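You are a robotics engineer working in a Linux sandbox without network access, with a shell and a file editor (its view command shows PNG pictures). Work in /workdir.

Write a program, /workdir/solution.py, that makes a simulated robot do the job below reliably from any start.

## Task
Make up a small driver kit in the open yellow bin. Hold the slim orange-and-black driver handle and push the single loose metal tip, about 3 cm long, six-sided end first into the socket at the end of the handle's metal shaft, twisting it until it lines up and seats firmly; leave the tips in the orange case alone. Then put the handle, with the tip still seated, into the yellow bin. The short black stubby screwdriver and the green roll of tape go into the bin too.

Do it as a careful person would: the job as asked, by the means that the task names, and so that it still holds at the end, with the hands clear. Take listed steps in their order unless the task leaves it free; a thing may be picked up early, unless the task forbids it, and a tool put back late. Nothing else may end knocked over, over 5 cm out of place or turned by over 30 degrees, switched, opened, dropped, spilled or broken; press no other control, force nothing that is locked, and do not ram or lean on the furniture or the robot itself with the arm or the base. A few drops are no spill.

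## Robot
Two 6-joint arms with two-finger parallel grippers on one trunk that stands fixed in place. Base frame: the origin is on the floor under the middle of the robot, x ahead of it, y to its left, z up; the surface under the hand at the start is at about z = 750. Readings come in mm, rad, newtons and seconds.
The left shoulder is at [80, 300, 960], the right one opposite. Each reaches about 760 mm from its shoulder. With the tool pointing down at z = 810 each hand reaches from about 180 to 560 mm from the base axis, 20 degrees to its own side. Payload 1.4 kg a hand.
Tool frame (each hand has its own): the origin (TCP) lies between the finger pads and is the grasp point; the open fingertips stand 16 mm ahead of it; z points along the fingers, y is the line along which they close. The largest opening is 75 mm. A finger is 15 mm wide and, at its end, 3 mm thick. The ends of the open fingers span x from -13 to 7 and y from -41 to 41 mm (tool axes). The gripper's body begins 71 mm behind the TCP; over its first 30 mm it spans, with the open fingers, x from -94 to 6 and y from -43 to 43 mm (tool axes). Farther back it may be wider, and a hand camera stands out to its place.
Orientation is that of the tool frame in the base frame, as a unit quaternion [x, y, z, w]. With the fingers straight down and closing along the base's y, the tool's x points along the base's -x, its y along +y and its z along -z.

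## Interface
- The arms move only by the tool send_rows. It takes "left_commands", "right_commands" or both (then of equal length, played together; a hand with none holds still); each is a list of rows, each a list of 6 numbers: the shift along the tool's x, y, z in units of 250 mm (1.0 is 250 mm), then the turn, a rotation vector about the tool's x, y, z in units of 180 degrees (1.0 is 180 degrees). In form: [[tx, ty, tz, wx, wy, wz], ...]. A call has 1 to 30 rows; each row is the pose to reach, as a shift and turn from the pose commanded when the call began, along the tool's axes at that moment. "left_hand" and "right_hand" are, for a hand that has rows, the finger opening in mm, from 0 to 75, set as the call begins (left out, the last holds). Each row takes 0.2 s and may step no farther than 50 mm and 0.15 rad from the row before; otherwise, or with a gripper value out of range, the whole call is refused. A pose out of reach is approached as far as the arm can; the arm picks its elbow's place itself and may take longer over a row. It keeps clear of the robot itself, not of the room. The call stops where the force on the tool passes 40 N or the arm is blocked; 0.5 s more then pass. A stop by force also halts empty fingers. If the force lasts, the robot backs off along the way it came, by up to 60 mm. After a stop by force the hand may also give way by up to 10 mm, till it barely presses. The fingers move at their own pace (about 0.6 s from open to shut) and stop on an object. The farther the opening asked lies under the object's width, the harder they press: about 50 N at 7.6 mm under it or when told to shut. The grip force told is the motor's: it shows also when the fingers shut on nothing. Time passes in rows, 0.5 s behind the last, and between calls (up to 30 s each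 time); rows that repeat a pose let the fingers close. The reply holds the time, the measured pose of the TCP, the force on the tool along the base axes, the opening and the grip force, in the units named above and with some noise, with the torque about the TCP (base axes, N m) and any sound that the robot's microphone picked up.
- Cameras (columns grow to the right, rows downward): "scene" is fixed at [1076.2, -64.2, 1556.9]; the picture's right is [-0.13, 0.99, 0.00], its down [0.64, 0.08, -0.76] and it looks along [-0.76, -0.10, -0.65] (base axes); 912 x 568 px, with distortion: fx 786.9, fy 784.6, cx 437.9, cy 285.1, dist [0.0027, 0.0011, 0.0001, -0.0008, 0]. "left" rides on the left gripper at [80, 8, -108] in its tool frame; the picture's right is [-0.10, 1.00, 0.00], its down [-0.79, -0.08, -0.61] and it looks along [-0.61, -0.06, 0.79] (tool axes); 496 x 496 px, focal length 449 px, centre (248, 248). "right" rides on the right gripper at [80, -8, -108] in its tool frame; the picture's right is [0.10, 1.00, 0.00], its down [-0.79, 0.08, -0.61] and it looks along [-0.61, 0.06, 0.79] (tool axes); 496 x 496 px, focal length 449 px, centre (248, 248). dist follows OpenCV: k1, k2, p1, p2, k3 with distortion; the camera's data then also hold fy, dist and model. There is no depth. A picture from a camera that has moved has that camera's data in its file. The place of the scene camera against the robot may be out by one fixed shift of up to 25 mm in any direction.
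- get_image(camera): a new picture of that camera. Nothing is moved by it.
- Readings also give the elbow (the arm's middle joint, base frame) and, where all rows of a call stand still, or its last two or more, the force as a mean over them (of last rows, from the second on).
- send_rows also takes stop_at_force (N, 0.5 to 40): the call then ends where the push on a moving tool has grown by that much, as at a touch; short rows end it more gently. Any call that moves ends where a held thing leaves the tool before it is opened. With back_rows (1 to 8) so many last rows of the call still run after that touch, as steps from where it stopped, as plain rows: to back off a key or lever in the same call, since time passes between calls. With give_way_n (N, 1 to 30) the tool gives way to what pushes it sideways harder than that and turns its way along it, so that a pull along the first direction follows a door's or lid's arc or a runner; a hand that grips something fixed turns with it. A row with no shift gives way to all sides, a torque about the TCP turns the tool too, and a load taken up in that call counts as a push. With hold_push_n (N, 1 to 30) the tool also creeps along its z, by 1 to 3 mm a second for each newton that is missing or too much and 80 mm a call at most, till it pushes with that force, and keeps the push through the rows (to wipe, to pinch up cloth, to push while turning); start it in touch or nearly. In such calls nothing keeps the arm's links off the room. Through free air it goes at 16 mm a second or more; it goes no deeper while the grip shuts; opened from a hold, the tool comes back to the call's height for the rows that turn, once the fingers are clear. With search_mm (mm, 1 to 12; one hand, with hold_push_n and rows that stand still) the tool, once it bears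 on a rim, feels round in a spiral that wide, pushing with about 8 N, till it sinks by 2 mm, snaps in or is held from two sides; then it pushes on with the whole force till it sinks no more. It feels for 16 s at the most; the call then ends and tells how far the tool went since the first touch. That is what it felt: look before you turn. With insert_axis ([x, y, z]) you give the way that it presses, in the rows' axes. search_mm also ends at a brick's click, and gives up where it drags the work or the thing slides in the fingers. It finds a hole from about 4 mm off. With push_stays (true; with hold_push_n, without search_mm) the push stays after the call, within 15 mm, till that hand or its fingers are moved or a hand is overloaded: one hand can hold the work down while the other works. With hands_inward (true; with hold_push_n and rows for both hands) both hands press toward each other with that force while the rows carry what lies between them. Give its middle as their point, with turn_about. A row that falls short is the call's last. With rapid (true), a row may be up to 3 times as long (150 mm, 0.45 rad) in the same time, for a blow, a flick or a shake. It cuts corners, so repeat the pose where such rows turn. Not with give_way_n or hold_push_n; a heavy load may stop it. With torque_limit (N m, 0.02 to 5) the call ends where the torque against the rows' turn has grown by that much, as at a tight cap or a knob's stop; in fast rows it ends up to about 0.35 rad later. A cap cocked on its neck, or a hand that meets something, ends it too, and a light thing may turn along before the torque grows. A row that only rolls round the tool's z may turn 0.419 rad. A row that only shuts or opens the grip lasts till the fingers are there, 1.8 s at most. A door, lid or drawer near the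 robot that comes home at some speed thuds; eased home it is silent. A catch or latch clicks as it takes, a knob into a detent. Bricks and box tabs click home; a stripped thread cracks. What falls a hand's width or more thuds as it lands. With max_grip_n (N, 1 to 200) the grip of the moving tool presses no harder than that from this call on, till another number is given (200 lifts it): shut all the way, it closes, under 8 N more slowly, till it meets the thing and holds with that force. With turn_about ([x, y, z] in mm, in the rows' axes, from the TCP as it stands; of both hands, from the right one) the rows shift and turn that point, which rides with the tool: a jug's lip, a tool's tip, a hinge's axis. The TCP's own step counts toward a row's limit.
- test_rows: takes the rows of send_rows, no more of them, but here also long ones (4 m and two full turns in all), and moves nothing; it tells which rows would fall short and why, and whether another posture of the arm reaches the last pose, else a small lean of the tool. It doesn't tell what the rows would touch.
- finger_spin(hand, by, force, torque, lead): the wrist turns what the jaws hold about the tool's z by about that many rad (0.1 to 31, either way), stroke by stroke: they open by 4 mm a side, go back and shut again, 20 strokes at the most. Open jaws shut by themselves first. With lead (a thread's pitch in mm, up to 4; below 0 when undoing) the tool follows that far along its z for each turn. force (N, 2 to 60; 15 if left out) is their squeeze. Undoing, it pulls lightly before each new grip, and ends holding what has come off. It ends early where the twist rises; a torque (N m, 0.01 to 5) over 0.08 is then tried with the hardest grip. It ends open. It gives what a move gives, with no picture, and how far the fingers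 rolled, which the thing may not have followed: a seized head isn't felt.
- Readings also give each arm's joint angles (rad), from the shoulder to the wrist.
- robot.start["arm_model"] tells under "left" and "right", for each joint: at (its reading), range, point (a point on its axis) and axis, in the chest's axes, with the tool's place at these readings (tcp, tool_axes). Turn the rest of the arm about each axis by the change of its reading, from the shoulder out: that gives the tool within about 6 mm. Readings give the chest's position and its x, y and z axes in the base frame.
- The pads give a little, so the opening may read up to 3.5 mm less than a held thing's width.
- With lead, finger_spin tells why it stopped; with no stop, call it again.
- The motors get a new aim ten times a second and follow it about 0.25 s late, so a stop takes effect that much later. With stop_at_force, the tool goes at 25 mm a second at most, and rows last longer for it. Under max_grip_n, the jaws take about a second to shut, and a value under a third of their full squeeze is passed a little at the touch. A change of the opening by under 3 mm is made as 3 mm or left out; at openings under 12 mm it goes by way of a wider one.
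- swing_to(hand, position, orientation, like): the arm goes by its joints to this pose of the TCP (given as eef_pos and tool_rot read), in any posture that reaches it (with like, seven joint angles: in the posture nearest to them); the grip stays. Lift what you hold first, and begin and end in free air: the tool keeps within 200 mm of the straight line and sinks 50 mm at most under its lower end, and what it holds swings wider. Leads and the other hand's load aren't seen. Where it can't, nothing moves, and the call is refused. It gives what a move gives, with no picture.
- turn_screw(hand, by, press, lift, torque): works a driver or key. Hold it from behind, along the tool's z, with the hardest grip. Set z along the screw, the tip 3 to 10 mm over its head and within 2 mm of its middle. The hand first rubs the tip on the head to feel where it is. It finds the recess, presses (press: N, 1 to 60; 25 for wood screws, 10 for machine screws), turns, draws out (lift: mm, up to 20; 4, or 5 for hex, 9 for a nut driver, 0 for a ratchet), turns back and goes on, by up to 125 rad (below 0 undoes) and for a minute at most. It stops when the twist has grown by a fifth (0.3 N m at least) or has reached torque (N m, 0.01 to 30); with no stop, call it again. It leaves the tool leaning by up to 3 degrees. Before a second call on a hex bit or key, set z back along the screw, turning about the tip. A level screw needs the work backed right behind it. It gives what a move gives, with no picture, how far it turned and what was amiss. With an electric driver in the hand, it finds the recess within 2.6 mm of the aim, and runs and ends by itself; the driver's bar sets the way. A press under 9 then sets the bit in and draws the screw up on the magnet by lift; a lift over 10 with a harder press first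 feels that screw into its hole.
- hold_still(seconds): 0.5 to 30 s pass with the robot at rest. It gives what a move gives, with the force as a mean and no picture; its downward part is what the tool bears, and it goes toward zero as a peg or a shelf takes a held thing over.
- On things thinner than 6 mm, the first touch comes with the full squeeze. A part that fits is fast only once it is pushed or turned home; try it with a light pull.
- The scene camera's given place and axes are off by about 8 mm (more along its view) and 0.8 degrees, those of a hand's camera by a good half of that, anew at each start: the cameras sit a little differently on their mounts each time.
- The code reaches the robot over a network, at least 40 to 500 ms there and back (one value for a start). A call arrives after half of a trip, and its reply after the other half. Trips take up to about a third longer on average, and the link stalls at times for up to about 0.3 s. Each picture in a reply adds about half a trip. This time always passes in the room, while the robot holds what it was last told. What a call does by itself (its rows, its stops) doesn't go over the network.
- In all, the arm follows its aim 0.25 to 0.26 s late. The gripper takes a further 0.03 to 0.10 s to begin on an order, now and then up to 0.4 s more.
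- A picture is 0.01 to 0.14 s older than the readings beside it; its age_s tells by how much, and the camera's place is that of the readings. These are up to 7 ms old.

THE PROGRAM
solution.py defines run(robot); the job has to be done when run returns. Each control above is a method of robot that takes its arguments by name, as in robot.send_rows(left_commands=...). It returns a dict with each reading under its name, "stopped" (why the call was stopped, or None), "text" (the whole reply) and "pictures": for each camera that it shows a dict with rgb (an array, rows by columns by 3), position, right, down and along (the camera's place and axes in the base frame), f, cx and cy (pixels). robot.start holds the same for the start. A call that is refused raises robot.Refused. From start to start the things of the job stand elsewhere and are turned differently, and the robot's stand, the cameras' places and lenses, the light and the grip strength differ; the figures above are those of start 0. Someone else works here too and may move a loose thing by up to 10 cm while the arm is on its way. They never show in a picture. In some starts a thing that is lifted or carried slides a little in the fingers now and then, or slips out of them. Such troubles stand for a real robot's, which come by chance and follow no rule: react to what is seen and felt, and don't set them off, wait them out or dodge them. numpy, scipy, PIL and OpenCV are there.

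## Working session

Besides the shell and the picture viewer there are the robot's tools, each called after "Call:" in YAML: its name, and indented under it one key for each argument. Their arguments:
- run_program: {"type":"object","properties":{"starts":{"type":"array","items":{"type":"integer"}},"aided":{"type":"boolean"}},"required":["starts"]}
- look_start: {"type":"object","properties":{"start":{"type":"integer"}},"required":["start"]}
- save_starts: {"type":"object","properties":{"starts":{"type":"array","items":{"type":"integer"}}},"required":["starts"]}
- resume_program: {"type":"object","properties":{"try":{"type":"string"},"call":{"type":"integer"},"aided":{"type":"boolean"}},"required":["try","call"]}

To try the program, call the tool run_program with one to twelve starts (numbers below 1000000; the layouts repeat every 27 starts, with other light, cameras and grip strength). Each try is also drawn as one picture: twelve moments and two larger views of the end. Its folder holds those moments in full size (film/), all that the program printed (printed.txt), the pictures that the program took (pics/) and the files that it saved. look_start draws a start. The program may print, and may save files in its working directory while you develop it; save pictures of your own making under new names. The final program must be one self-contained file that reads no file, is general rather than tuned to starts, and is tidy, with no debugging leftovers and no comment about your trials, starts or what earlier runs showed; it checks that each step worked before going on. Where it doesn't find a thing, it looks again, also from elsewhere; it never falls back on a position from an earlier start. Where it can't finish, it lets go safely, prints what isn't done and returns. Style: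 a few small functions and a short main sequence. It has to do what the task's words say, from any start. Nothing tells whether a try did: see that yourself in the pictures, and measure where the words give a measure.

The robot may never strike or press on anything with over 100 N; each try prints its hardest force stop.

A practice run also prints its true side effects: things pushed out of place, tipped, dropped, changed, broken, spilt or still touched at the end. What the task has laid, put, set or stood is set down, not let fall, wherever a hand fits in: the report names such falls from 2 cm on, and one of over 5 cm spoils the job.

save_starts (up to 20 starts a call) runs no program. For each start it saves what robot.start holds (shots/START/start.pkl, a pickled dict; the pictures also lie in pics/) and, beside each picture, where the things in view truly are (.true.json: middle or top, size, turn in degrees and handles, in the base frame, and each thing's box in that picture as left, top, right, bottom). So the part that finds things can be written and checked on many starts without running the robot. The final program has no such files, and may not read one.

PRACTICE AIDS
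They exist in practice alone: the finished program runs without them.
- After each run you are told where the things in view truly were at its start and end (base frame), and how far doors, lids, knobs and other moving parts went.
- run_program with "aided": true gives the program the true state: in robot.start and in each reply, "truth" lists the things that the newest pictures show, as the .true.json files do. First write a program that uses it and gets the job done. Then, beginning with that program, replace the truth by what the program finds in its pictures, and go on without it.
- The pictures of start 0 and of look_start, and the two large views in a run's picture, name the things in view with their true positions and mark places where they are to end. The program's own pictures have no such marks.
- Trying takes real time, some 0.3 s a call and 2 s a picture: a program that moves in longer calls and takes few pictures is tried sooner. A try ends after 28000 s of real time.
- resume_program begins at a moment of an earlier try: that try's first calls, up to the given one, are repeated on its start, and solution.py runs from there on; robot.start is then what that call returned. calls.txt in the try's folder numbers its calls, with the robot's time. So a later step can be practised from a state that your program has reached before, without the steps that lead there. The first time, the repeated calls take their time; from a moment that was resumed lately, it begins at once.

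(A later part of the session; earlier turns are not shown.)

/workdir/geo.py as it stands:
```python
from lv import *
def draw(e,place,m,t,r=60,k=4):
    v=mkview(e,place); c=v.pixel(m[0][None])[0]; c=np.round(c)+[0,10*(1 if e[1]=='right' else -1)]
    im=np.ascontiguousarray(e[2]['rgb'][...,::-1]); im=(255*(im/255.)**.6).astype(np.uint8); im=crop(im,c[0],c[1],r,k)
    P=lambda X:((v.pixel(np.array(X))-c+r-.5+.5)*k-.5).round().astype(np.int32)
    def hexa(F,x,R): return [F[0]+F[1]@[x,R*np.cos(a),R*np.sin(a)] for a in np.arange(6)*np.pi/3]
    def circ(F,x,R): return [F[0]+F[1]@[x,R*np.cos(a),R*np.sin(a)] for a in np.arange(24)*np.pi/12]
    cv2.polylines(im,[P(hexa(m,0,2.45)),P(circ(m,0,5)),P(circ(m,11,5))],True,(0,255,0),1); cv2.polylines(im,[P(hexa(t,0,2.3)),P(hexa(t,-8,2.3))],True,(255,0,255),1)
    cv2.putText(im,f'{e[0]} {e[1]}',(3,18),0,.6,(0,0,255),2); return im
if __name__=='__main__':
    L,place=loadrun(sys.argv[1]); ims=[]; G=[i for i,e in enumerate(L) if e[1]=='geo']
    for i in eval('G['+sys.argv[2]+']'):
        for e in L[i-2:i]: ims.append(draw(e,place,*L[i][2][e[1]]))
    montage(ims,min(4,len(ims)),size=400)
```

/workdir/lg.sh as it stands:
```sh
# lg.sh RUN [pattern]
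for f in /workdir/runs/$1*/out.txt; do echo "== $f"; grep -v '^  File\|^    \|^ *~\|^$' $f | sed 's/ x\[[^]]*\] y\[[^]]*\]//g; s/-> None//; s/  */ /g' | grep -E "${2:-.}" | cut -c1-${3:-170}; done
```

View /tmp/a.png

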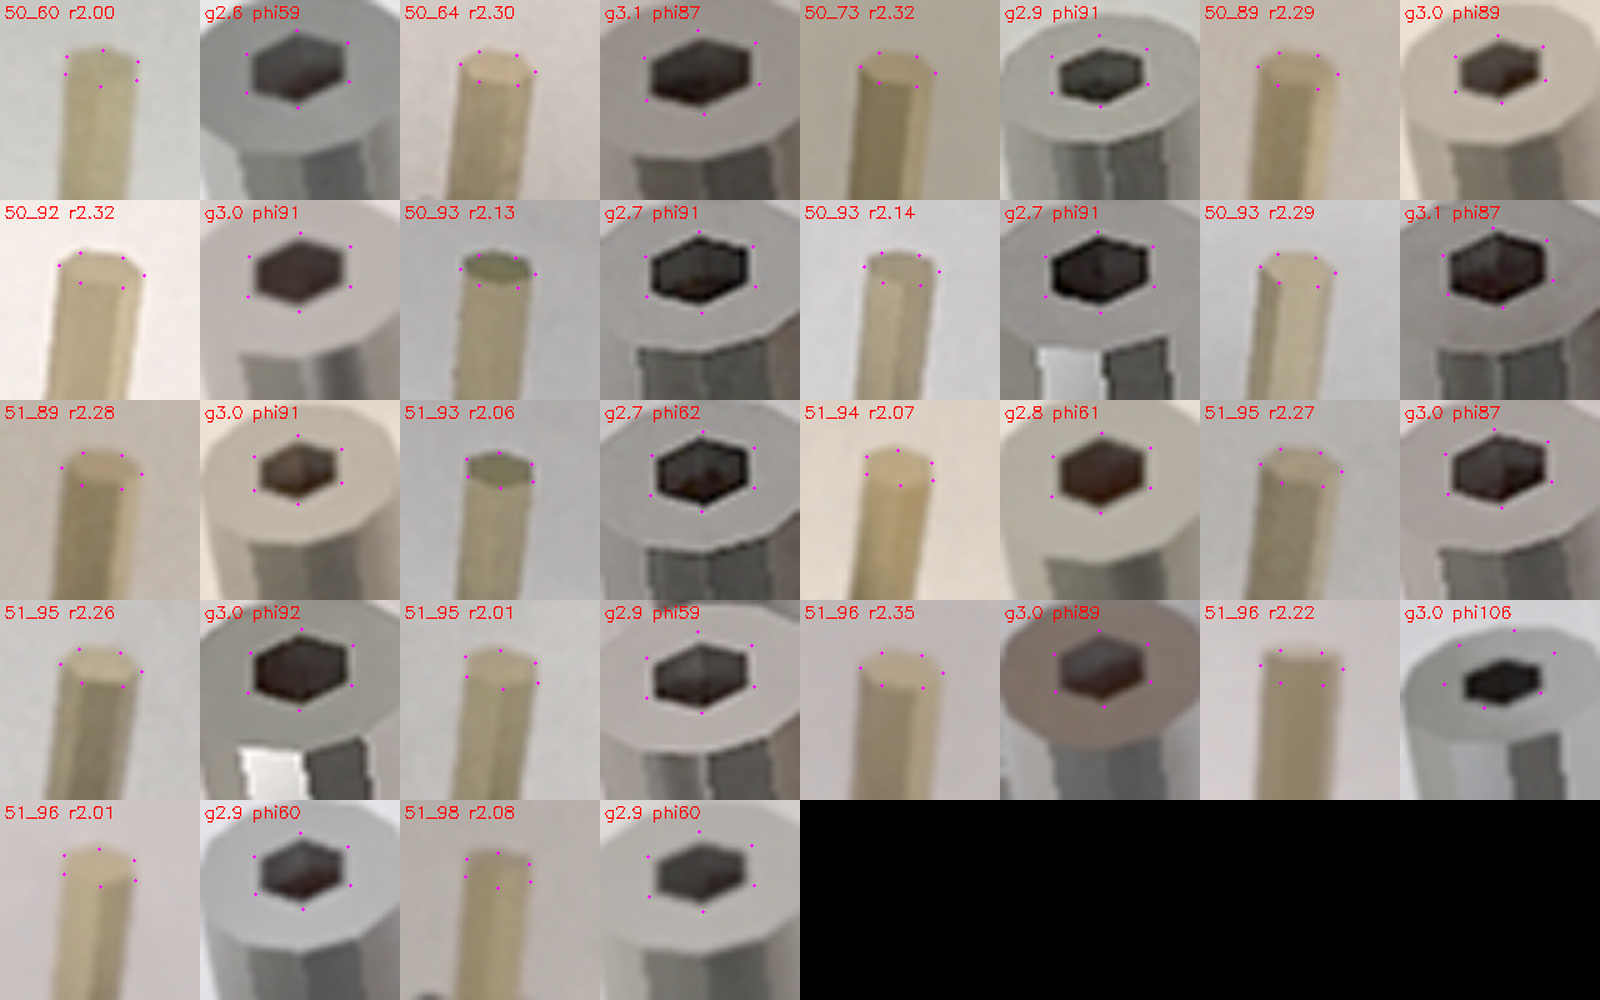

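```bash
cd /workdir && sh lg.sh 051_start95 'look |creep|press' 130 | head -24; sh lg.sh 051_start96 'HEARD|look |PRINT' 130 | head -24; python geo.py 051_start95 '3:4]+G[8:9]+G[12:13'
```

```text
== /workdir/runs/051_start95/out.txt
[78] look 28 -> inf shift [0. 0. 0.] bend [0. 0. 0.] off [-24.1 2.3 -1.2]
[81] look 28 -> 4.35 shift [1.4 1.4 3.9] bend [0.9 0.8 0.1] off [-14. 6.2 0. ]
[84] look 8 -> 0.47 shift [1.9 1.3 3.8] bend [ 0.2 0.2 -0.4] off [-7.1 -0.7 -2.6]
[92] creep 3 off [-4.7 -1.5 -1.6] [] gap 3.0
[94] look 3 -> 1.53 shift [0.7 2.3 3.4] bend [ 0.1 0.1 -0.7] off [-3.3 -1.9 -1.8]
[102] creep 0.30 off [ 0.2 0.2 -1.8] [] gap 3.0
[103] press (0, 0, -2) [ 1.3 16.5 2.9] (1, 0, 0) 4 off [ 1.3 -1.1 -2.9] [] gap 3.0
[104] press (0.50, 0, 0) [ 1.3 16.5 2.9] (2, 0, 2) off [ 2.2 -4.3 1.5] [] gap 3.0
[105] press (0.50, 0, 0) (0, 7, 0) (2, 0, 1.50) off [ 2.8 -3.1 7.7] [] gap 3.0
[127] look 28 -> inf shift [0. 0. 0.] bend [0. 0. 0.] off [-24.9 -1.1 -1.4]
[130] look 28 -> 5.46 shift [2.4 2. 4.5] bend [ 0.3 0.3 -0.5] off [-16. 6.5 -0.7]
[133] look 8 -> 2.00 shift [2. 0.5 5.7] bend [ 0.2 0.2 -0.5] off [-6.8 -0.6 0.1]
[136] look 8 -> 0.89 shift [2.7 0.9 5.5] bend [ 0.3 0.4 -0.6] off [-6.2 -0.1 -3. ]
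[143] creep 3 off [-2.3 0.1 -2. ] [] gap 3.0
[145] look 3 -> 1.01 shift [2. 1.6 5.5] bend [ 0.1 0.1 -0.7] off [-1.3 0.1 -2. ]
[147] creep 0.30 off [-0.2 -0. -2.3] [] gap 3.0
[148] press (0, 0, -2) [ 0.4 16.9 0.5] (1, 0, 0) 4 off [ 0.9 0.1 -1.6] [] gap 3.0
[149] press (0.50, 0, 0) [ 0.4 16.9 0.5] (2, 0, 2) off [ 1.6 -2.1 6.5] [] gap 3.0
[264] look 28 -> inf shift [0. 0. 0.] bend [0. 0. 0.] off [-26.1 0.9 -0.7]
[267] look 28 -> 3.35 shift [2.7 1.9 0.4] bend [-0.6 -0.6 1.6] off [-15.6 4. -2.9]
[270] look 8 -> 0.48 shift [2.8 1.9 0.9] bend [-0.6 -0.6 1.5] off [-7.5 0.7 -0.6]
[278] creep 3 off [-4.5 0.7 -1.3] [] gap 2.9
[280] look 3 -> 1.88 shift [2. 3.5 1.2] bend [-0.7 -0.6 1.6] off [-2.7 1.3 -1.3]
== /workdir/runs/051_start96/out.txt
[82] look 28 -> inf shift [0. 0. 0.] bend [0. 0. 0.] off [-25.2 1.6 -1.7]
[85] look 28 -> inf shift [0. 0. 0.] bend [0. 0. 0.] off [-14.4 1.1 -2.1]
[88] look 28 -> 15.61 shift [ 7.4 -5.7 -12.5] bend [3. 2.9 3. ] off [-16.5 -6.9 -11.3]
[91] look 8 -> 2.43 shift [ 6.8 -3.9 -13.9] bend [3. 2.9 2.9] off [-5.2 -1.1 -3.2]
[94] look 8 -> 0.23 shift [ 6.9 -4. -13.8] bend [3.1 3. 3.2] off [-7. -1.2 -1.6]
[100] look 3 -> 0.90 shift [ 6.7 -3.4 -14.5] bend [2.2 2.2 3.6] off [-2.3 -0.3 -2.5]
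[117] PRINT Setback: the tip did not enter the socket.
[136] look 28 -> inf shift [0. 0. 0.] bend [0. 0. 0.] off [-25.5 0.7 -2.1]
[139] look 28 -> inf shift [0. 0. 0.] bend [0. 0. 0.] off [-15.5 -0.9 -2.8]
[142] look 28 -> inf shift [0. 0. 0.] bend [0. 0. 0.] off [-7.7 -1.3 -2.5]
[145] look 28 -> 23.77 shift [ 8.1 -12.6 -18.5] bend [-4.7 -4. 5.7] off [-11.6 -16.8 -11. ]
[148] look 8 -> 1.83 shift [ 7.3 -13.3 -17. ] bend [-8. -8.6 -2.5] off [-6.4 0.9 -1.4]
[151] look 8 -> 1.61 shift [ 8.4 -13.5 -15.8] bend [-8. -8.5 -2.9] off [-5.8 1.6 -1.3]
[154] look 8 -> 0.30 shift [ 8.5 -13.6 -15.6] bend [-8.1 -8.7 -2.7] off [-6.6 0.6 -1.1]
[162] look 3 -> 0.51 shift [ 8.2 -13.2 -15.7] bend [-6.4 -6.3 0.9] off [-2.6 0.1 -1.8]
[184] HEARD snap
[185] HEARD pop
[185] PRINT Setback: the tip did not snap in.
[282] look 28 -> inf shift [0. 0. 0.] bend [0. 0. 0.] off [-25.8 -0.7 -1.8]
[285] look 28 -> inf shift [0. 0. 0.] bend [0. 0. 0.] off [-14. 0. -2.8]
[288] look 28 -> 14.55 shift [ 3.8 -11.7 -7.8] bend [1.3 1.9 4.1] off [-18. -8.8 -2.8]
[291] look 8 -> 1.43 shift [ 3.5 -10.9 -9. ] bend [1.4 2. 4.1] off [-7.3 -2.8 -3.3]
[296] look 3 -> 0.47 shift [ 3.6 -10.4 -9. ] bend [0.8 1.1 3.1] off [-2.2 0.2 -2.3]
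```

View /tmp/a.png

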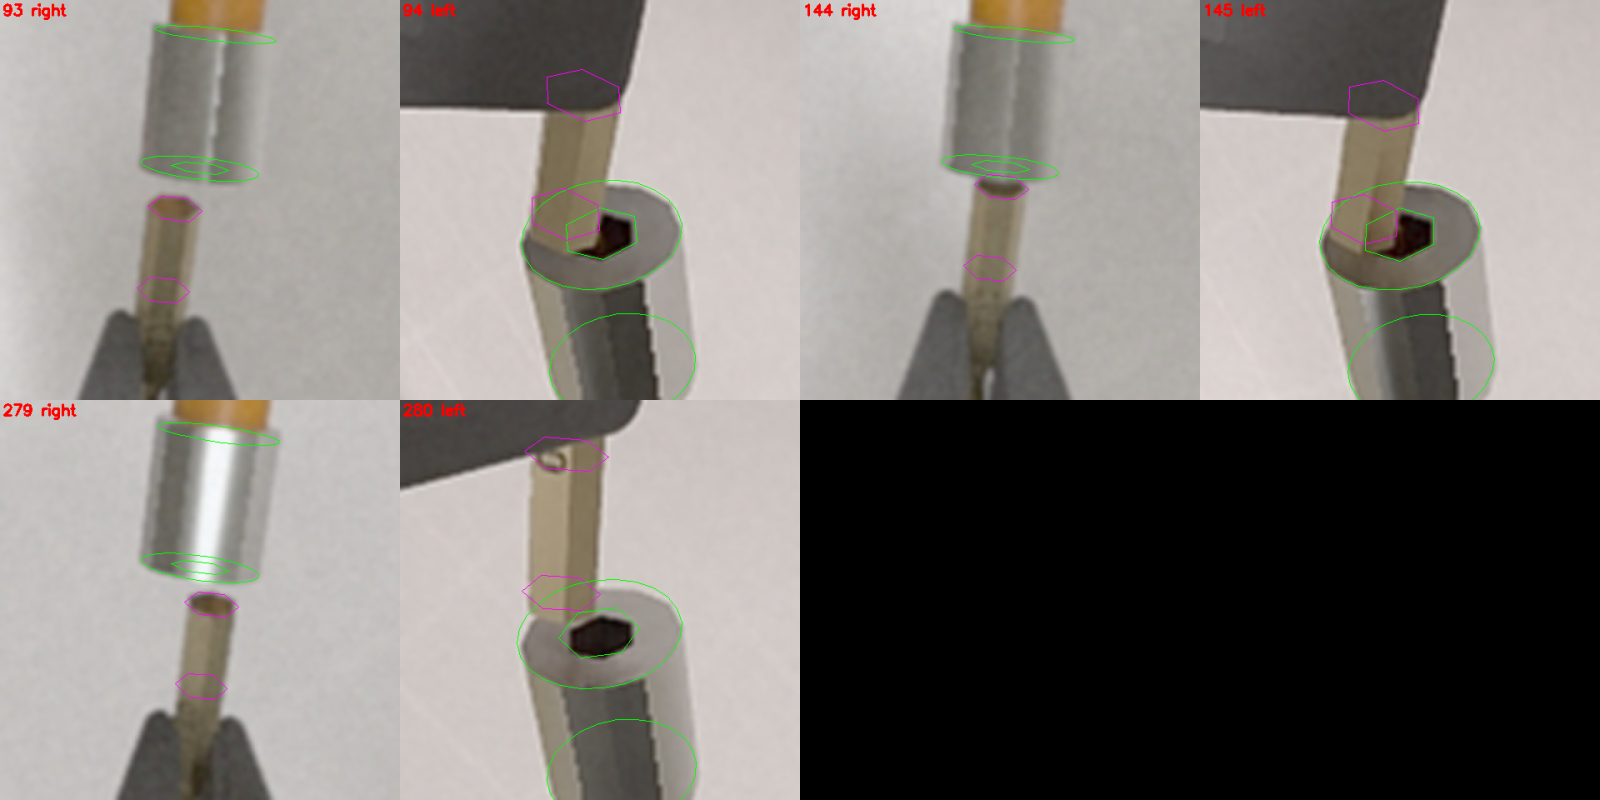

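```bash
cd /workdir; wc -l src/*.py; cat src/a_head.py src/b_arm.py
```

```text
   62 src/a_head.py
  193 src/b_arm.py
  259 src/c_see.py
   62 src/d_bin.py
   66 src/e_eyes.py
  386 src/f_grip.py
  322 src/g_mate.py
   67 src/h_main.py
 1417 total
"""Seat the loose tip in the driver handle, then put handle, stubby driver and tape into the bin.

Lengths are in mm and forces in N. A pose is a pair (position, rotation matrix) in the base frame.
"""
import re
from contextlib import suppress
from dataclasses import dataclass, replace
from itertools import product

import cv2
import numpy as np
from scipy import ndimage, optimize
from scipy.spatial.transform import Rotation

TABLE = 750.0
UP = np.array([0.0, 0.0, 1.0])
SIDE = {"left": 1, "right": -1}
OTHER = {"left": "right", "right": "left"}


class Failed(Exception):
    """A step did not work out."""


def unit(v):
    return np.asarray(v, float) / np.linalg.norm(v)


def ramp(v, zero, one):
    return np.clip((v - zero) / (one - zero), 0, 1)


def heading(degrees):
    return np.array([np.cos(np.radians(degrees)), np.sin(np.radians(degrees)), 0.0])


def bearing(v):
    return np.degrees(np.arctan2(v[1], v[0]))


def rx(a):
    return np.array([[1, 0, 0], [0, np.cos(a), -np.sin(a)], [0, np.sin(a), np.cos(a)]])


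def ry(a):
    return np.array([[np.cos(a), 0, np.sin(a)], [0, 1, 0], [-np.sin(a), 0, np.cos(a)]])


def rz(a):
    return np.array([[np.cos(a), -np.sin(a), 0], [np.sin(a), np.cos(a), 0], [0, 0, 1]])


def turned(degrees):
    """Rotation matrix of a rotation vector in degrees."""
    return Rotation.from_rotvec(np.radians(degrees)).as_matrix()


def down(yaw, pitch=0, roll=0):
    """Fingers down, tool x heading `yaw`; then rolled about that heading and pitched about tool y."""
    return rz(np.radians(yaw)) @ rx(np.pi + np.radians(roll)) @ ry(np.radians(pitch))


# ---------------------------------------------------------------- the arms

UPPER_ARM, FOREARM, FOREARM_BEND, WRIST = 264.0, 252.2, 0.240, 74.2
TCP_OFFSET = np.array([43.95, 0, 166.08])
LOWEST = np.array([-2.58, -1.536, FOREARM_BEND + 0.35, -1.536, -1.536, -2.059])
HIGHEST = np.array([2.58, 2.059, 3.054, 1.536, 1.536, 2.059])
STIFFNESS = np.array([80, 80, 80, 10, 10, 10]) * 1000.0  # N mm per rad
STICTION = np.array([0.004, 0.014, 0.005, 0.007, 0.008, 0.008])  # rad
FROM_ABOVE = np.array([0, -0.03, -0.02, 0.045, 0, 0])


def base(hand):
    return np.array([60, 300 * SIDE[hand], 960.0])


def chain(hand, q):
    """A point on each joint's axis, these axes, and the tool's orientation."""
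    turret = rz(q[0])
    shoulder = base(hand) + 20 * turret[:, 0]
    elbow = shoulder + UPPER_ARM * (turret @ ry(q[1]))[:, 2]
    knuckle = elbow + FOREARM * (turret @ ry(q[1] + q[2] - FOREARM_BEND))[:, 2]
    link = turret @ ry(q[1] + q[2] + q[3])
    wrist, R = knuckle + WRIST * link[:, 2], link @ rx(q[4]) @ rz(q[5])
    return [base(hand), shoulder, elbow, knuckle, wrist, wrist], [UP, *3 * [turret[:, 1]], link[:, 0], R[:, 2]], R


def forward(hand, q):
    points, _, R = chain(hand, q)
    return points[-1] + R @ TCP_OFFSET, R


def inverse(hand, pose):
    wrist = pose[0] - pose[1] @ TCP_OFFSET - base(hand)
    turret = np.arctan2(wrist[1], wrist[0])
    M = rz(-turret) @ pose[1]
    pitch = np.arctan2(M[0, 2], M[2, 2]) % (2 * np.pi)
    r, z = np.hypot(*wrist[:2]) - 20 - WRIST * np.sin(pitch), wrist[2] - WRIST * np.cos(pitch)
    bend = np.arccos(np.clip((r * r + z * z - UPPER_ARM ** 2 - FOREARM ** 2) / (2 * UPPER_ARM * FOREARM), -1, 1))
    shoulder = np.arctan2(r, z) - np.arctan2(FOREARM * np.sin(bend), UPPER_ARM + FOREARM * np.cos(bend))
    elbow = bend + FOREARM_BEND
    return np.array([turret, shoulder, elbow, pitch - shoulder - elbow, -np.arcsin(M[1, 2]), np.arctan2(M[1, 0], M[1, 1])])


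def slack(hand, pose, joints=slice(6)):
    """How far the joints stay from their limits at a pose, in rad; below zero out of reach."""
    q = inverse(hand, pose)
    return np.minimum(q - LOWEST, HIGHEST - q)[joints].min()


def lean(hand, q, point, force):
    """How far the soft joints must be sent past q to press with a force at a point."""
    points, axes, _ = chain(hand, q)
    return np.cross(axes, point - np.array(points)) @ force / STIFFNESS


def raised(pose, height):
    return pose[0] + height * UP, pose[1]


def leaned_out(hand, pose, degrees):
    """The pose with the fingers swung away from the arm's base."""
    return pose[0], turned(unit(np.cross(pose[0] - base(hand), UP)) * degrees) @ pose[1]


def column(hand, pose, top):
    """Poses straight up from a pose to a height, leaning out where the arm could not reach otherwise."""
    poses, degrees = [pose], 0
    for z in np.linspace(pose[0][2], top, int(np.ceil(max(top - pose[0][2], 0) / 30)) + 1)[1:]:
        upright = np.append(pose[0][:2], z), pose[1]
        while degrees < min(z - pose[0][2], 120) / 2 and slack(hand, leaned_out(hand, upright, degrees), [2, 3]) < 0.08:
            degrees += 2
        poses.append(leaned_out(hand, upright, degrees))
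    return poses


def waypoints(hand, stations):
    """Joint positions from the first station through the others, close enough together to be rows."""
    path = []
    for a, b in zip(stations, stations[1:]):
        (p, R), (p1, R1) = forward(hand, a), forward(hand, b)
        turn = Rotation.from_matrix(R.T @ R1).magnitude()
        rows = max(np.linalg.norm(p1 - p) / 35, turn / 0.11, abs(b - a).max() / 0.09, abs(b - a)[:3].max() / 0.065)
        path += list(np.linspace(a, b, int(rows) + 2)[1:])
    return path


class Arms:
    """Moves the arms by their joints, and learns by how much these trail their commands."""

    def __init__(self, robot):
        self.robot, self.state, self.sounds = robot, robot.start, []
        self.command = {hand: self.joints(hand) for hand in SIDE}
        self.trail = {hand: np.zeros(6) for hand in SIDE}

    def pose(self, hand):
        return np.array(self.state[f"{hand}_eef_pos"]), Rotation.from_quat(self.state[f"{hand}_tool_rot"]).as_matrix()

    def joints(self, hand):
        return inverse(hand, self.pose(hand))

    def aim(self, hand):
        return self.command[hand] - self.trail[hand]

    def gap(self, hand):
        return self.state[f"{hand}_finger_gap"]

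    def listen(self, reply):
        self.sounds += re.findall("snap|pop", str(reply.get("heard")))
        return reply

    def sent(self, hand, q):
        now = self.command[hand]
        return np.clip(q + self.trail[hand], np.minimum(LOWEST + 0.02, now), np.maximum(HIGHEST - 0.02, now))

    def rows(self, hand, path):
        p0, R0 = forward(hand, self.command[hand])
        rows, last = [], np.zeros(3)
        for q in path:
            p, R = forward(hand, self.sent(hand, q))
            turn = Rotation.from_matrix(R0.T @ R).as_rotvec() / np.pi
            last = turn - 2 * unit(turn) if np.linalg.norm(turn - last) > 1 else turn
            rows.append([*(p - p0) @ R0 / 250, *last])
        return {f"{hand}_commands": np.array(rows).tolist()}

    def allows(self, hand, stations):
        """Whether the arm can pass these joint positions without meeting the robot itself."""
        path = waypoints(hand, [self.aim(hand), *stations])
        path = path[::-(len(path) // 30 + 1)][::-1]
        with suppress(self.robot.Refused):
            return "fall short" not in self.robot.test_rows(**self.rows(hand, path))["text"]

    def send(self, paths, **options):
        """Play one call's rows; raises Failed where the call is cut short."""
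        for hand, path in paths.items():
            options.update(self.rows(hand, path))
        try:
            self.state = self.robot.send_rows(**options)
        except self.robot.Refused as refusal:
            raise Failed(f"a move was refused: {refusal}")
        self.listen(self.state)
        stop = self.state["stopped"] or ("out of reach" in self.state["text"] and "out of reach")
        for hand, path in paths.items():
            self.command[hand] = self.joints(hand) if stop else self.sent(hand, path[-1])
        if stop:
            raise Failed(f"a move was cut short: {stop}")

    def align(self, hand):
        """Command the present pose outright, after a call that ended at an unknown one."""
        p, R = forward(hand, self.command[hand])
        with suppress(self.robot.Refused):
            self.state = self.robot.swing_to(hand=hand, position=p.tolist(), like=self.state[f"{hand}_joint angles"],
                                             orientation=Rotation.from_matrix(R).as_quat().tolist())

    def follow(self, hand, stations, gap=None, **options):
        path = waypoints(hand, [self.aim(hand), *stations])
        if gap is not None:
            options[f"{hand}_hand"] = gap
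        for start in range(0, len(path), 20):
            self.send({hand: path[start:start + 20]}, **options)

    def learn(self, hand, wanted, gain=1.0):
        self.trail[hand] = np.clip(self.trail[hand] + gain * (wanted - self.joints(hand)), -0.08, 0.08)

    def move(self, hand, stations, gap=None):
        """Move through free air."""
        self.follow(hand, stations, gap)
        self.learn(hand, stations[-1], 0.7)

    def ease(self, hand, goal, away, *onward):
        """Come to `goal` from the side of `away`, every joint far enough to take up its friction."""
        back = np.where(away - goal < -0.004, -1, 1) * np.maximum(abs(away - goal), 3 * STICTION)
        self.follow(hand, [goal + k * back for k in (1, 1, 0.8, 0.6, 0.4, 0.2, 0)] + list(onward))

    def hover(self, hand, pose):
        q = inverse(hand, pose)
        self.ease(hand, q, q + FROM_ABOVE)
        self.learn(hand, q)

    def touch(self, hand, pose):
        """Press the fingertips lightly on what lies under them; a little harder while they stay short of the pose."""
        q, near = inverse(hand, pose), inverse(hand, raised(pose, 6))
        self.ease(hand, near, near + FROM_ABOVE, near, q, q + lean(hand, q, pose[0], -2 * UP))
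        before = np.inf
        for force in (3.2, 4.4, 5.6):
            short = self.pose(hand)[0][2] - pose[0][2]
            if short < 1.5 or before - short < 1:
                break
            before = short
            self.follow(hand, [q + lean(hand, q, pose[0], -force * UP)])

    def set_gap(self, hand, gap, squeeze=200):
        self.follow(hand, 5 * [self.aim(hand)], gap, max_grip_n=squeeze)
```

```bash
cd /workdir; cat src/g_mate.py
```

```text
# ---------------------------------------------------------------- seating the tip

TIP_GRIPS = [Grip(0, 0, -4.7, 0, skew) for skew in (0, -10, 10, -20, 20, -30, 30)]
HANDLE_GRIPS = [Grip(0, -20, 7)]
SOCKET = np.array([40, 0, -7.5]), ry(np.radians(20)) @ rz(np.pi) @ rx(np.radians(78))  # roughly, in the left tool's frame
FINGER_EDGE = 6.6
TILT, DIP = [0, 16, 0], -2  # turned so and this far off the middle, the tip leads with an edge into the hole
MEETING = np.array([380, 50, 840])
SMOOTH_JOINTS = ("right", 0), ("right", 5), ("left", 5)
ASIDE = np.array([0.4, 0, 0, 0, 0, 0])  # the left arm's swing away from the right hand


def fit_rod(view, point, axis, parts):
    """Move a rod's axis onto its two edges in a view. Parts are (from, to, radius)."""
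    radii = np.array([part[2] for part in parts])
    for reach in (0.9, 0.6, 0.4):
        across, _ = view.frame(point, axis)
        design, offsets, weights = [], [], []
        for k, side in product(range(len(parts)), (-1, 1)):
            s, t = np.arange(*parts[k][:2], 0.2), side * radii[k] + np.arange(-reach, reach, 0.03)
            edge = view.strip(point, axis, across, s, t + 0.2) - view.strip(point, axis, across, s, t - 0.2)
            edge = ndimage.gaussian_filter(np.linalg.norm(edge, axis=2), (1, 3), mode="nearest")
            best = edge.argmax(1)
            design += [[1, along, *side * np.eye(len(parts))[k]] for along in s]
            offsets += list(t[best] - side * radii[k])
            weights += list(ramp(edge.max(1), 0, 0.15) * (best > 0) * (best < len(t) - 1))
        design, robust = np.array(design), np.array(weights)
        for scale in (0.4, 0.3, 0.2, 0.15, 0.1, 0.1):
            normal = design.T * robust @ design + np.diag([0.01, 0.1] + [2] * len(parts))
            x = np.linalg.solve(normal, design.T * robust @ offsets)
            robust = weights / (1 + ((offsets - design @ x) / scale) ** 2) ** 2
        point, axis, radii = point + across * x[0], unit(axis + across * x[1]), radii + x[2:]
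    return point, axis, radii


def find_hole(view, point, axis):
    """The middle of the six-sided hole in the socket's face, and the direction to one of its corners."""
    across, toward = view.frame(point, axis)

    def clearness(centres, twist, apothem, step):
        angles = twist + np.pi / 6 + np.repeat(np.arange(6), 5)[:, None] * np.pi / 3
        normal = np.cos(angles) * toward + np.sin(angles) * across
        rim = apothem * (normal + np.tile(np.linspace(-0.42, 0.42, 5), 6)[:, None] * np.cross(axis, normal))
        outer, inner = (np.log(light(view.sample(centres[:, None] + rim + k * normal)) + 0.05) for k in (step, -step))
        return np.sort(outer - inner, axis=1)[:, :24].mean(1)

    centres = point + np.arange(-3, 3, 0.2)[:, None] * axis
    point = centres[clearness(centres, 0, 2.2, 0.9).argmax()]
    centres = point + grid(0.7, 0.05).reshape(-1, 3) @ [axis, across, toward]
    trials = list(product(np.radians(np.arange(-30, 30, 1.5)), (2.0, 2.1, 2.2, 2.3)))
    scores = np.array([clearness(centres, *trial, 0.2) for trial in trials])
    trial, centre = np.unravel_index(scores.argmax(), scores.shape)
    return centres[centre], toward * np.cos(trials[trial][0]) + across * np.sin(trials[trial][0])


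def find_shaft(view, mouth, axis, reach):
    """The socket's mouth and axis from the orange shaft behind it; how much too large it looks, and how clear."""
    behind = 12 * axis + 3 * view.frame(mouth, axis)[1]
    end, score = find_end(view, mouth + behind, axis, orange, 3.85, 12, reach)
    mouth, axis, radii = fit_rod(view, end - behind, axis, [(3, 10, 4.95), (15, 26, 3.88)])
    return mouth, axis, radii[1] / 3.88, score


def frame_of(axis, second):
    third = unit(np.cross(axis, second))
    return np.column_stack([axis, np.cross(third, axis), third])


def compose(pose, inner):
    return pose[0] + pose[1] @ inner[0], pose[1] @ inner[1]


def invert(pose):
    return -pose[0] @ pose[1], pose[1].T


def measure_tip(view, pose):
    """The tip's six-sided end in the right tool's frame, with x pointing out of it; and how far its corners
    are turned from that frame's y."""
    p, R = pose
    end, score = find_tip_end(view, p + R @ [18, 0, 14], -R[:, 0], 7)
    ahead = (end - p) @ R[:, 0]
    if score < 0.4 or not 13 < ahead < 22:
        raise Failed("the tip does not sit well in the fingers")
    end, axis, (radius,) = fit_rod(view, end, -R[:, 0], [(1.5, ahead - 9, 2.15)])
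    return ((end - p) @ R, frame_of(-axis @ R, [0, 1, 0])), np.pi / 6 * (radius < 2.13)


def measure_socket(view, pose, twist):
    """The socket in the left tool's frame, with x leading into it and its corners `twist` from y."""
    p, R = pose
    mouth, axis, _, score = find_shaft(view, p + R @ SOCKET[0], R @ SOCKET[1][:, 0], 16)
    if score < 0.4:
        raise Failed("the handle does not sit well in the fingers")
    mouth, corner = find_hole(view, mouth, axis)
    frames = [R.T @ frame_of(axis, corner) @ rx(k * np.pi / 3 - twist) for k in range(6)]
    return (mouth - p) @ R, max(frames, key=lambda frame: frame[:, 1] @ SOCKET[1][:, 1])


class Mating:
    """Brings the held tip into the held socket. A key is (offset, turn in degrees, force) of the tip,
    in the socket's frame."""

    def __init__(self, bench):
        self.bench, self.arms, self.eyes = bench, bench.arms, bench.eyes
        self.shift, self.bend = np.zeros(3), np.zeros(3)  # where the readings of the two arms disagree
        self.tip, twist = measure_tip(self.eyes.view("right"), self.arms.pose("right"))
        self.socket = measure_socket(self.eyes.view("left"), self.arms.pose("left"), twist)

    def mouth(self):
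        p, R = compose(self.arms.pose("left"), self.socket)
        return p + self.shift, Rotation.from_rotvec(self.bend).as_matrix() @ R

    def relation(self):
        return compose(invert(self.mouth()), compose(self.arms.pose("right"), self.tip))

    def offset(self):
        return self.relation()[0]

    def hands_at(self, mouth, apart):
        return {"left": compose(mouth, invert(self.socket)),
                "right": compose(compose(mouth, ([-apart, 0, 0], np.eye(3))), invert(self.tip))}

    def meeting_places(self):
        """Poses of the socket at which the right turret moves the tip along its axis, the best first:
        with bent arms, and with each camera seeing both parts before the bare mat."""
        rated = []
        for *point, roll in product((350, 380, 410), range(-80, 200, 30), (840, 900), (30, 42, 54)):
            mouth = np.array(point, float), down(bearing(point - base("right")) - 90, 0, roll)
            poses = self.hands_at(mouth, 10)
            value = min(self.bench.comfort(hand, pose) for hand, pose in poses.items())
            if value > 0:
                value += min(-R[2, 2] for _, R in poses.values()) - np.linalg.norm(point - MEETING) / 300
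                for hand, (p, R) in poses.items():
                    ray = point - 10 * mouth[1][:, 0] - p - R @ self.eyes.place[hand]
                    ground = point + np.outer(TABLE + np.array([0, 20, 40]) - point[2], ray / ray[2])
                    value += ramp(self.eyes.room(ground).min(), 0, 45) * (0.9 if hand == "left" else 0.5)
                value -= sum(np.linalg.norm(point - tried) < 50 for tried in self.bench.meetings)
                rated.append((value, mouth))
        return [mouth for _, mouth in sorted(rated, key=lambda pair: -pair[0])]

    def meet(self):
        """Bring the right hand to a meeting place, and swing the left one in from outside."""
        bench, arms = self.bench, self.arms
        for mouth in self.meeting_places()[:30]:
            bench.stand_clear("left", mouth[0])
            poses = self.hands_at(mouth, 35)
            way = bench.route("right", poses["right"])
            spare = inverse("right", (poses["right"][0] - [35, 0, 0], poses["right"][1]))
            if way and arms.allows("right", [*way, spare]):
                arms.move("right", way)
                left = inverse("left", poses["left"])
                way = bench.route("left", forward("left", left + ASIDE))
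                if way and arms.allows("left", [*way, left]):
                    bench.meetings.append(mouth[0])
                    arms.move("left", way)
                    return arms.move("left", [left])
        raise Failed("there is no place for the hands to meet")

    def look(self, reach):
        """Each camera finds the other hand's part. Returns by how much that moved the socket,
        or infinity where the right camera does not see it."""
        right, left, before = self.eyes.view("right"), self.eyes.view("left"), self.shift
        self.bend = np.zeros(3)
        for reach in (reach, 4, 3):
            mouth, frame = self.mouth()
            seen, axis, size, score = find_shaft(right, mouth, frame[:, 0], reach)
            if score < 0.65:
                self.shift = before
                return np.inf
            self.shift = self.shift + right.origin + (seen - right.origin) / size - mouth
            self.bend = self.bend + np.cross(frame[:, 0], axis)
        ray, rise = unit(seen - right.origin), right.frame(seen, axis)[1]
        for reach in (6, 2):
            end, frame = compose(self.arms.pose("right"), self.tip)
            end, back = end - self.shift, Rotation.from_rotvec(-self.bend).apply(-frame[:, 0])
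            seen, score = find_end(left, end, back, brass, 2.15, 6, reach)
            if score < 0.5:
                break
            seen, seen_back, _ = fit_rod(left, seen, back, [(1.5, self.tip[0][0] - 8.5, 2.15)])
            across = left.frame(seen, seen_back)[0]
            self.shift = self.shift - ray * ((seen - end) @ across) / (ray @ across)
            self.bend = self.bend - np.cross(axis, rise) * np.clip((back @ across) / (rise @ across), -0.08, 0.08)
        return np.linalg.norm(self.shift - before)

    def anchor(self):
        self.target, self.rest = self.mouth(), self.arms.joints("left")
        self.arms.trail["left"] = self.arms.command["left"] - self.rest

    def joints(self, offset, turn):
        end = np.array(offset), Rotation.from_euler("xyz", turn, degrees=True).as_matrix()
        return inverse("right", compose(compose(self.target, end), invert(self.tip)))

    def place(self, apart):
        """Bring the tilted tip before the mouth, without touching."""
        self.anchor()
        goal, away = self.joints([-apart, 0, DIP], TILT), self.joints([-apart - 14, 0, DIP], TILT)
        for _ in range(4):
            self.arms.ease("right", goal, away)
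            self.arms.learn("right", goal, 0.8)
            if np.linalg.norm((self.offset() - [-apart, 0, DIP]) * [0.5, 1, 1]) < 3:
                break
        self.bench.check_hold("right")
        self.bench.check_hold("left")

    def creep(self, apart):
        """Close in on the mouth with the three joints that turn without jerks."""
        arms = self.arms
        for _ in range(8):
            error, (mouth, frame) = [-apart, 0, DIP] - self.offset(), self.mouth()
            if np.linalg.norm(error * [0.4, 1, 1]) < 0.3:
                break
            effects = []
            for hand, joint in SMOOTH_JOINTS:
                points, axes, _ = chain(hand, arms.joints(hand))
                effects.append(-SIDE[hand] * np.cross(axes[joint], mouth - points[joint]) @ frame)
            goals = {hand: arms.aim(hand) for hand in SIDE}
            for (hand, joint), step in zip(SMOOTH_JOINTS, np.linalg.solve(np.transpose(effects), error)):
                goals[hand][joint] += np.clip(0.85 * step, -0.07, 0.07)
            arms.send({hand: np.linspace(arms.aim(hand), goal, 3)[1:] for hand, goal in goals.items()})
        self.anchor()
        offset, turn = self.relation()
        self.key = np.array([offset, Rotation.from_matrix(turn).as_euler("xyz", degrees=True), np.zeros(3)])
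        arms.trail["right"] = arms.command["right"] - self.joints(*self.key[:2])

    def press(self, offset, turn, force, rows=8, **options):
        """Go on to a key, the left arm bearing against the right."""
        keys = np.linspace(self.key, [offset, turn, force], rows + 1)[1:]
        paths, self.key = {"left": [], "right": []}, keys[-1]
        for offset, turn, force in keys:
            q, push = self.joints(offset, turn), self.target[1] @ force
            paths["right"].append(q + lean("right", q, self.target[0], push))
            paths["left"].append(self.rest + lean("left", self.rest, self.target[0], -push))
        self.arms.send(paths, **options)

    def depth(self):
        return self.offset()[0] - 0.6 - 0.7 * self.key[2, 0]

    def check_line(self, deepest):
        if self.depth() > deepest or np.linalg.norm(self.offset()[1:]) > 6.5:
            raise Failed("the tip went past the socket")

    def push(self, force, twist):
        """Push straight in, first letting both arms take up what they are off the line."""
        at = [self.offset()[0], 0, 0]
        self.arms.learn("right", self.joints(at, self.key[1]), 0.5)
        self.arms.learn("left", self.rest, 0.5)
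        self.press(at, [twist, 0, 0], [force, 0, 0])
        self.check_line(22)

    def aim(self):
        """Bring the tilted tip's leading edge to the middle of the hole."""
        for apart in (24, 15, 7, 0):
            self.place(apart)
            if self.look(DISCORD) < np.inf:
                break
        for _ in range(4):
            self.place(6)
            if self.look(8) < 1.5:
                self.creep(3)
                self.look(3)
                return self.creep(0.3)
        raise Failed("the cameras do not agree where the socket is")

    def enter(self):
        """Slide the edge to the hole's wall, twist till the tip sinks, and straighten up."""
        self.press([0, 0, DIP], self.key[1], [1, 0, 0], 4)
        self.press([0.5, 0, 0], self.key[1], [2, 0, 2])
        for twist in (0, 12, -12, 24, -24):
            self.check_line(6)
            self.press([0.5, 0, 0], [twist, 7, 0], [2, 0, 1.5])
            if self.depth() > 1.7:
                self.press([2, 0, 0], [twist, 0, 0], [2, 0, 0], 6)
                if self.depth() > 3:
                    return self.check_line(13)
        raise Failed("the tip did not enter the socket")

    def drive(self):
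        """Push till the tip snaps in. Returns whether it did."""
        for force in (3, 5, 8):
            if not self.bench.seated():
                self.push(force, self.key[1, 0] * 0.5)
        return self.bench.seated()

    def let_go(self):
        """Open the fingers round the tip without pulling at it. Returns how deep it is in."""
        depth = min(self.depth(), self.tip[0][0] - FINGER_EDGE)
        self.press([depth + 1.3, 0, 0], self.key[1], [1, 0, 0])
        del self.bench.held["right"]
        self.press(*self.key, 3, right_hand=28)
        self.press([depth - 4, 0, 0], self.key[1], [0, 0, 0], 5)
        return depth

    def regrip(self):
        """Take the tip farther back, so that the fingers do not meet the socket before it is home."""
        depth = self.let_go()
        self.tip = np.array([21.5, 0, 11]), self.tip[1]
        self.press([depth, 0, 0], self.key[1], [0, 0, 0], 4)
        self.press(*self.key, 4, right_hand=0)
        if self.arms.gap("right") > 0.6:
            self.bench.held["right"] = "tip", TIP_GRIPS[0]

    def withdraw(self):
        arms, (p, R) = self.arms, self.arms.pose("right")
        goals = {"left": self.rest, "right": inverse("right", (p - 32 * R[:, 0], R))}
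        arms.send({hand: np.linspace(arms.aim(hand), goal, 9)[1:] for hand, goal in goals.items()})
        arms.move("left", [self.rest + ASIDE])

    def seat(self):
        self.meet()
        try:
            self.aim()
            self.enter()
            if not self.drive() and self.depth() > 7:
                self.regrip()
            if not self.drive():
                raise Failed("the tip did not snap in")
            self.let_go()
        finally:
            self.withdraw()
```

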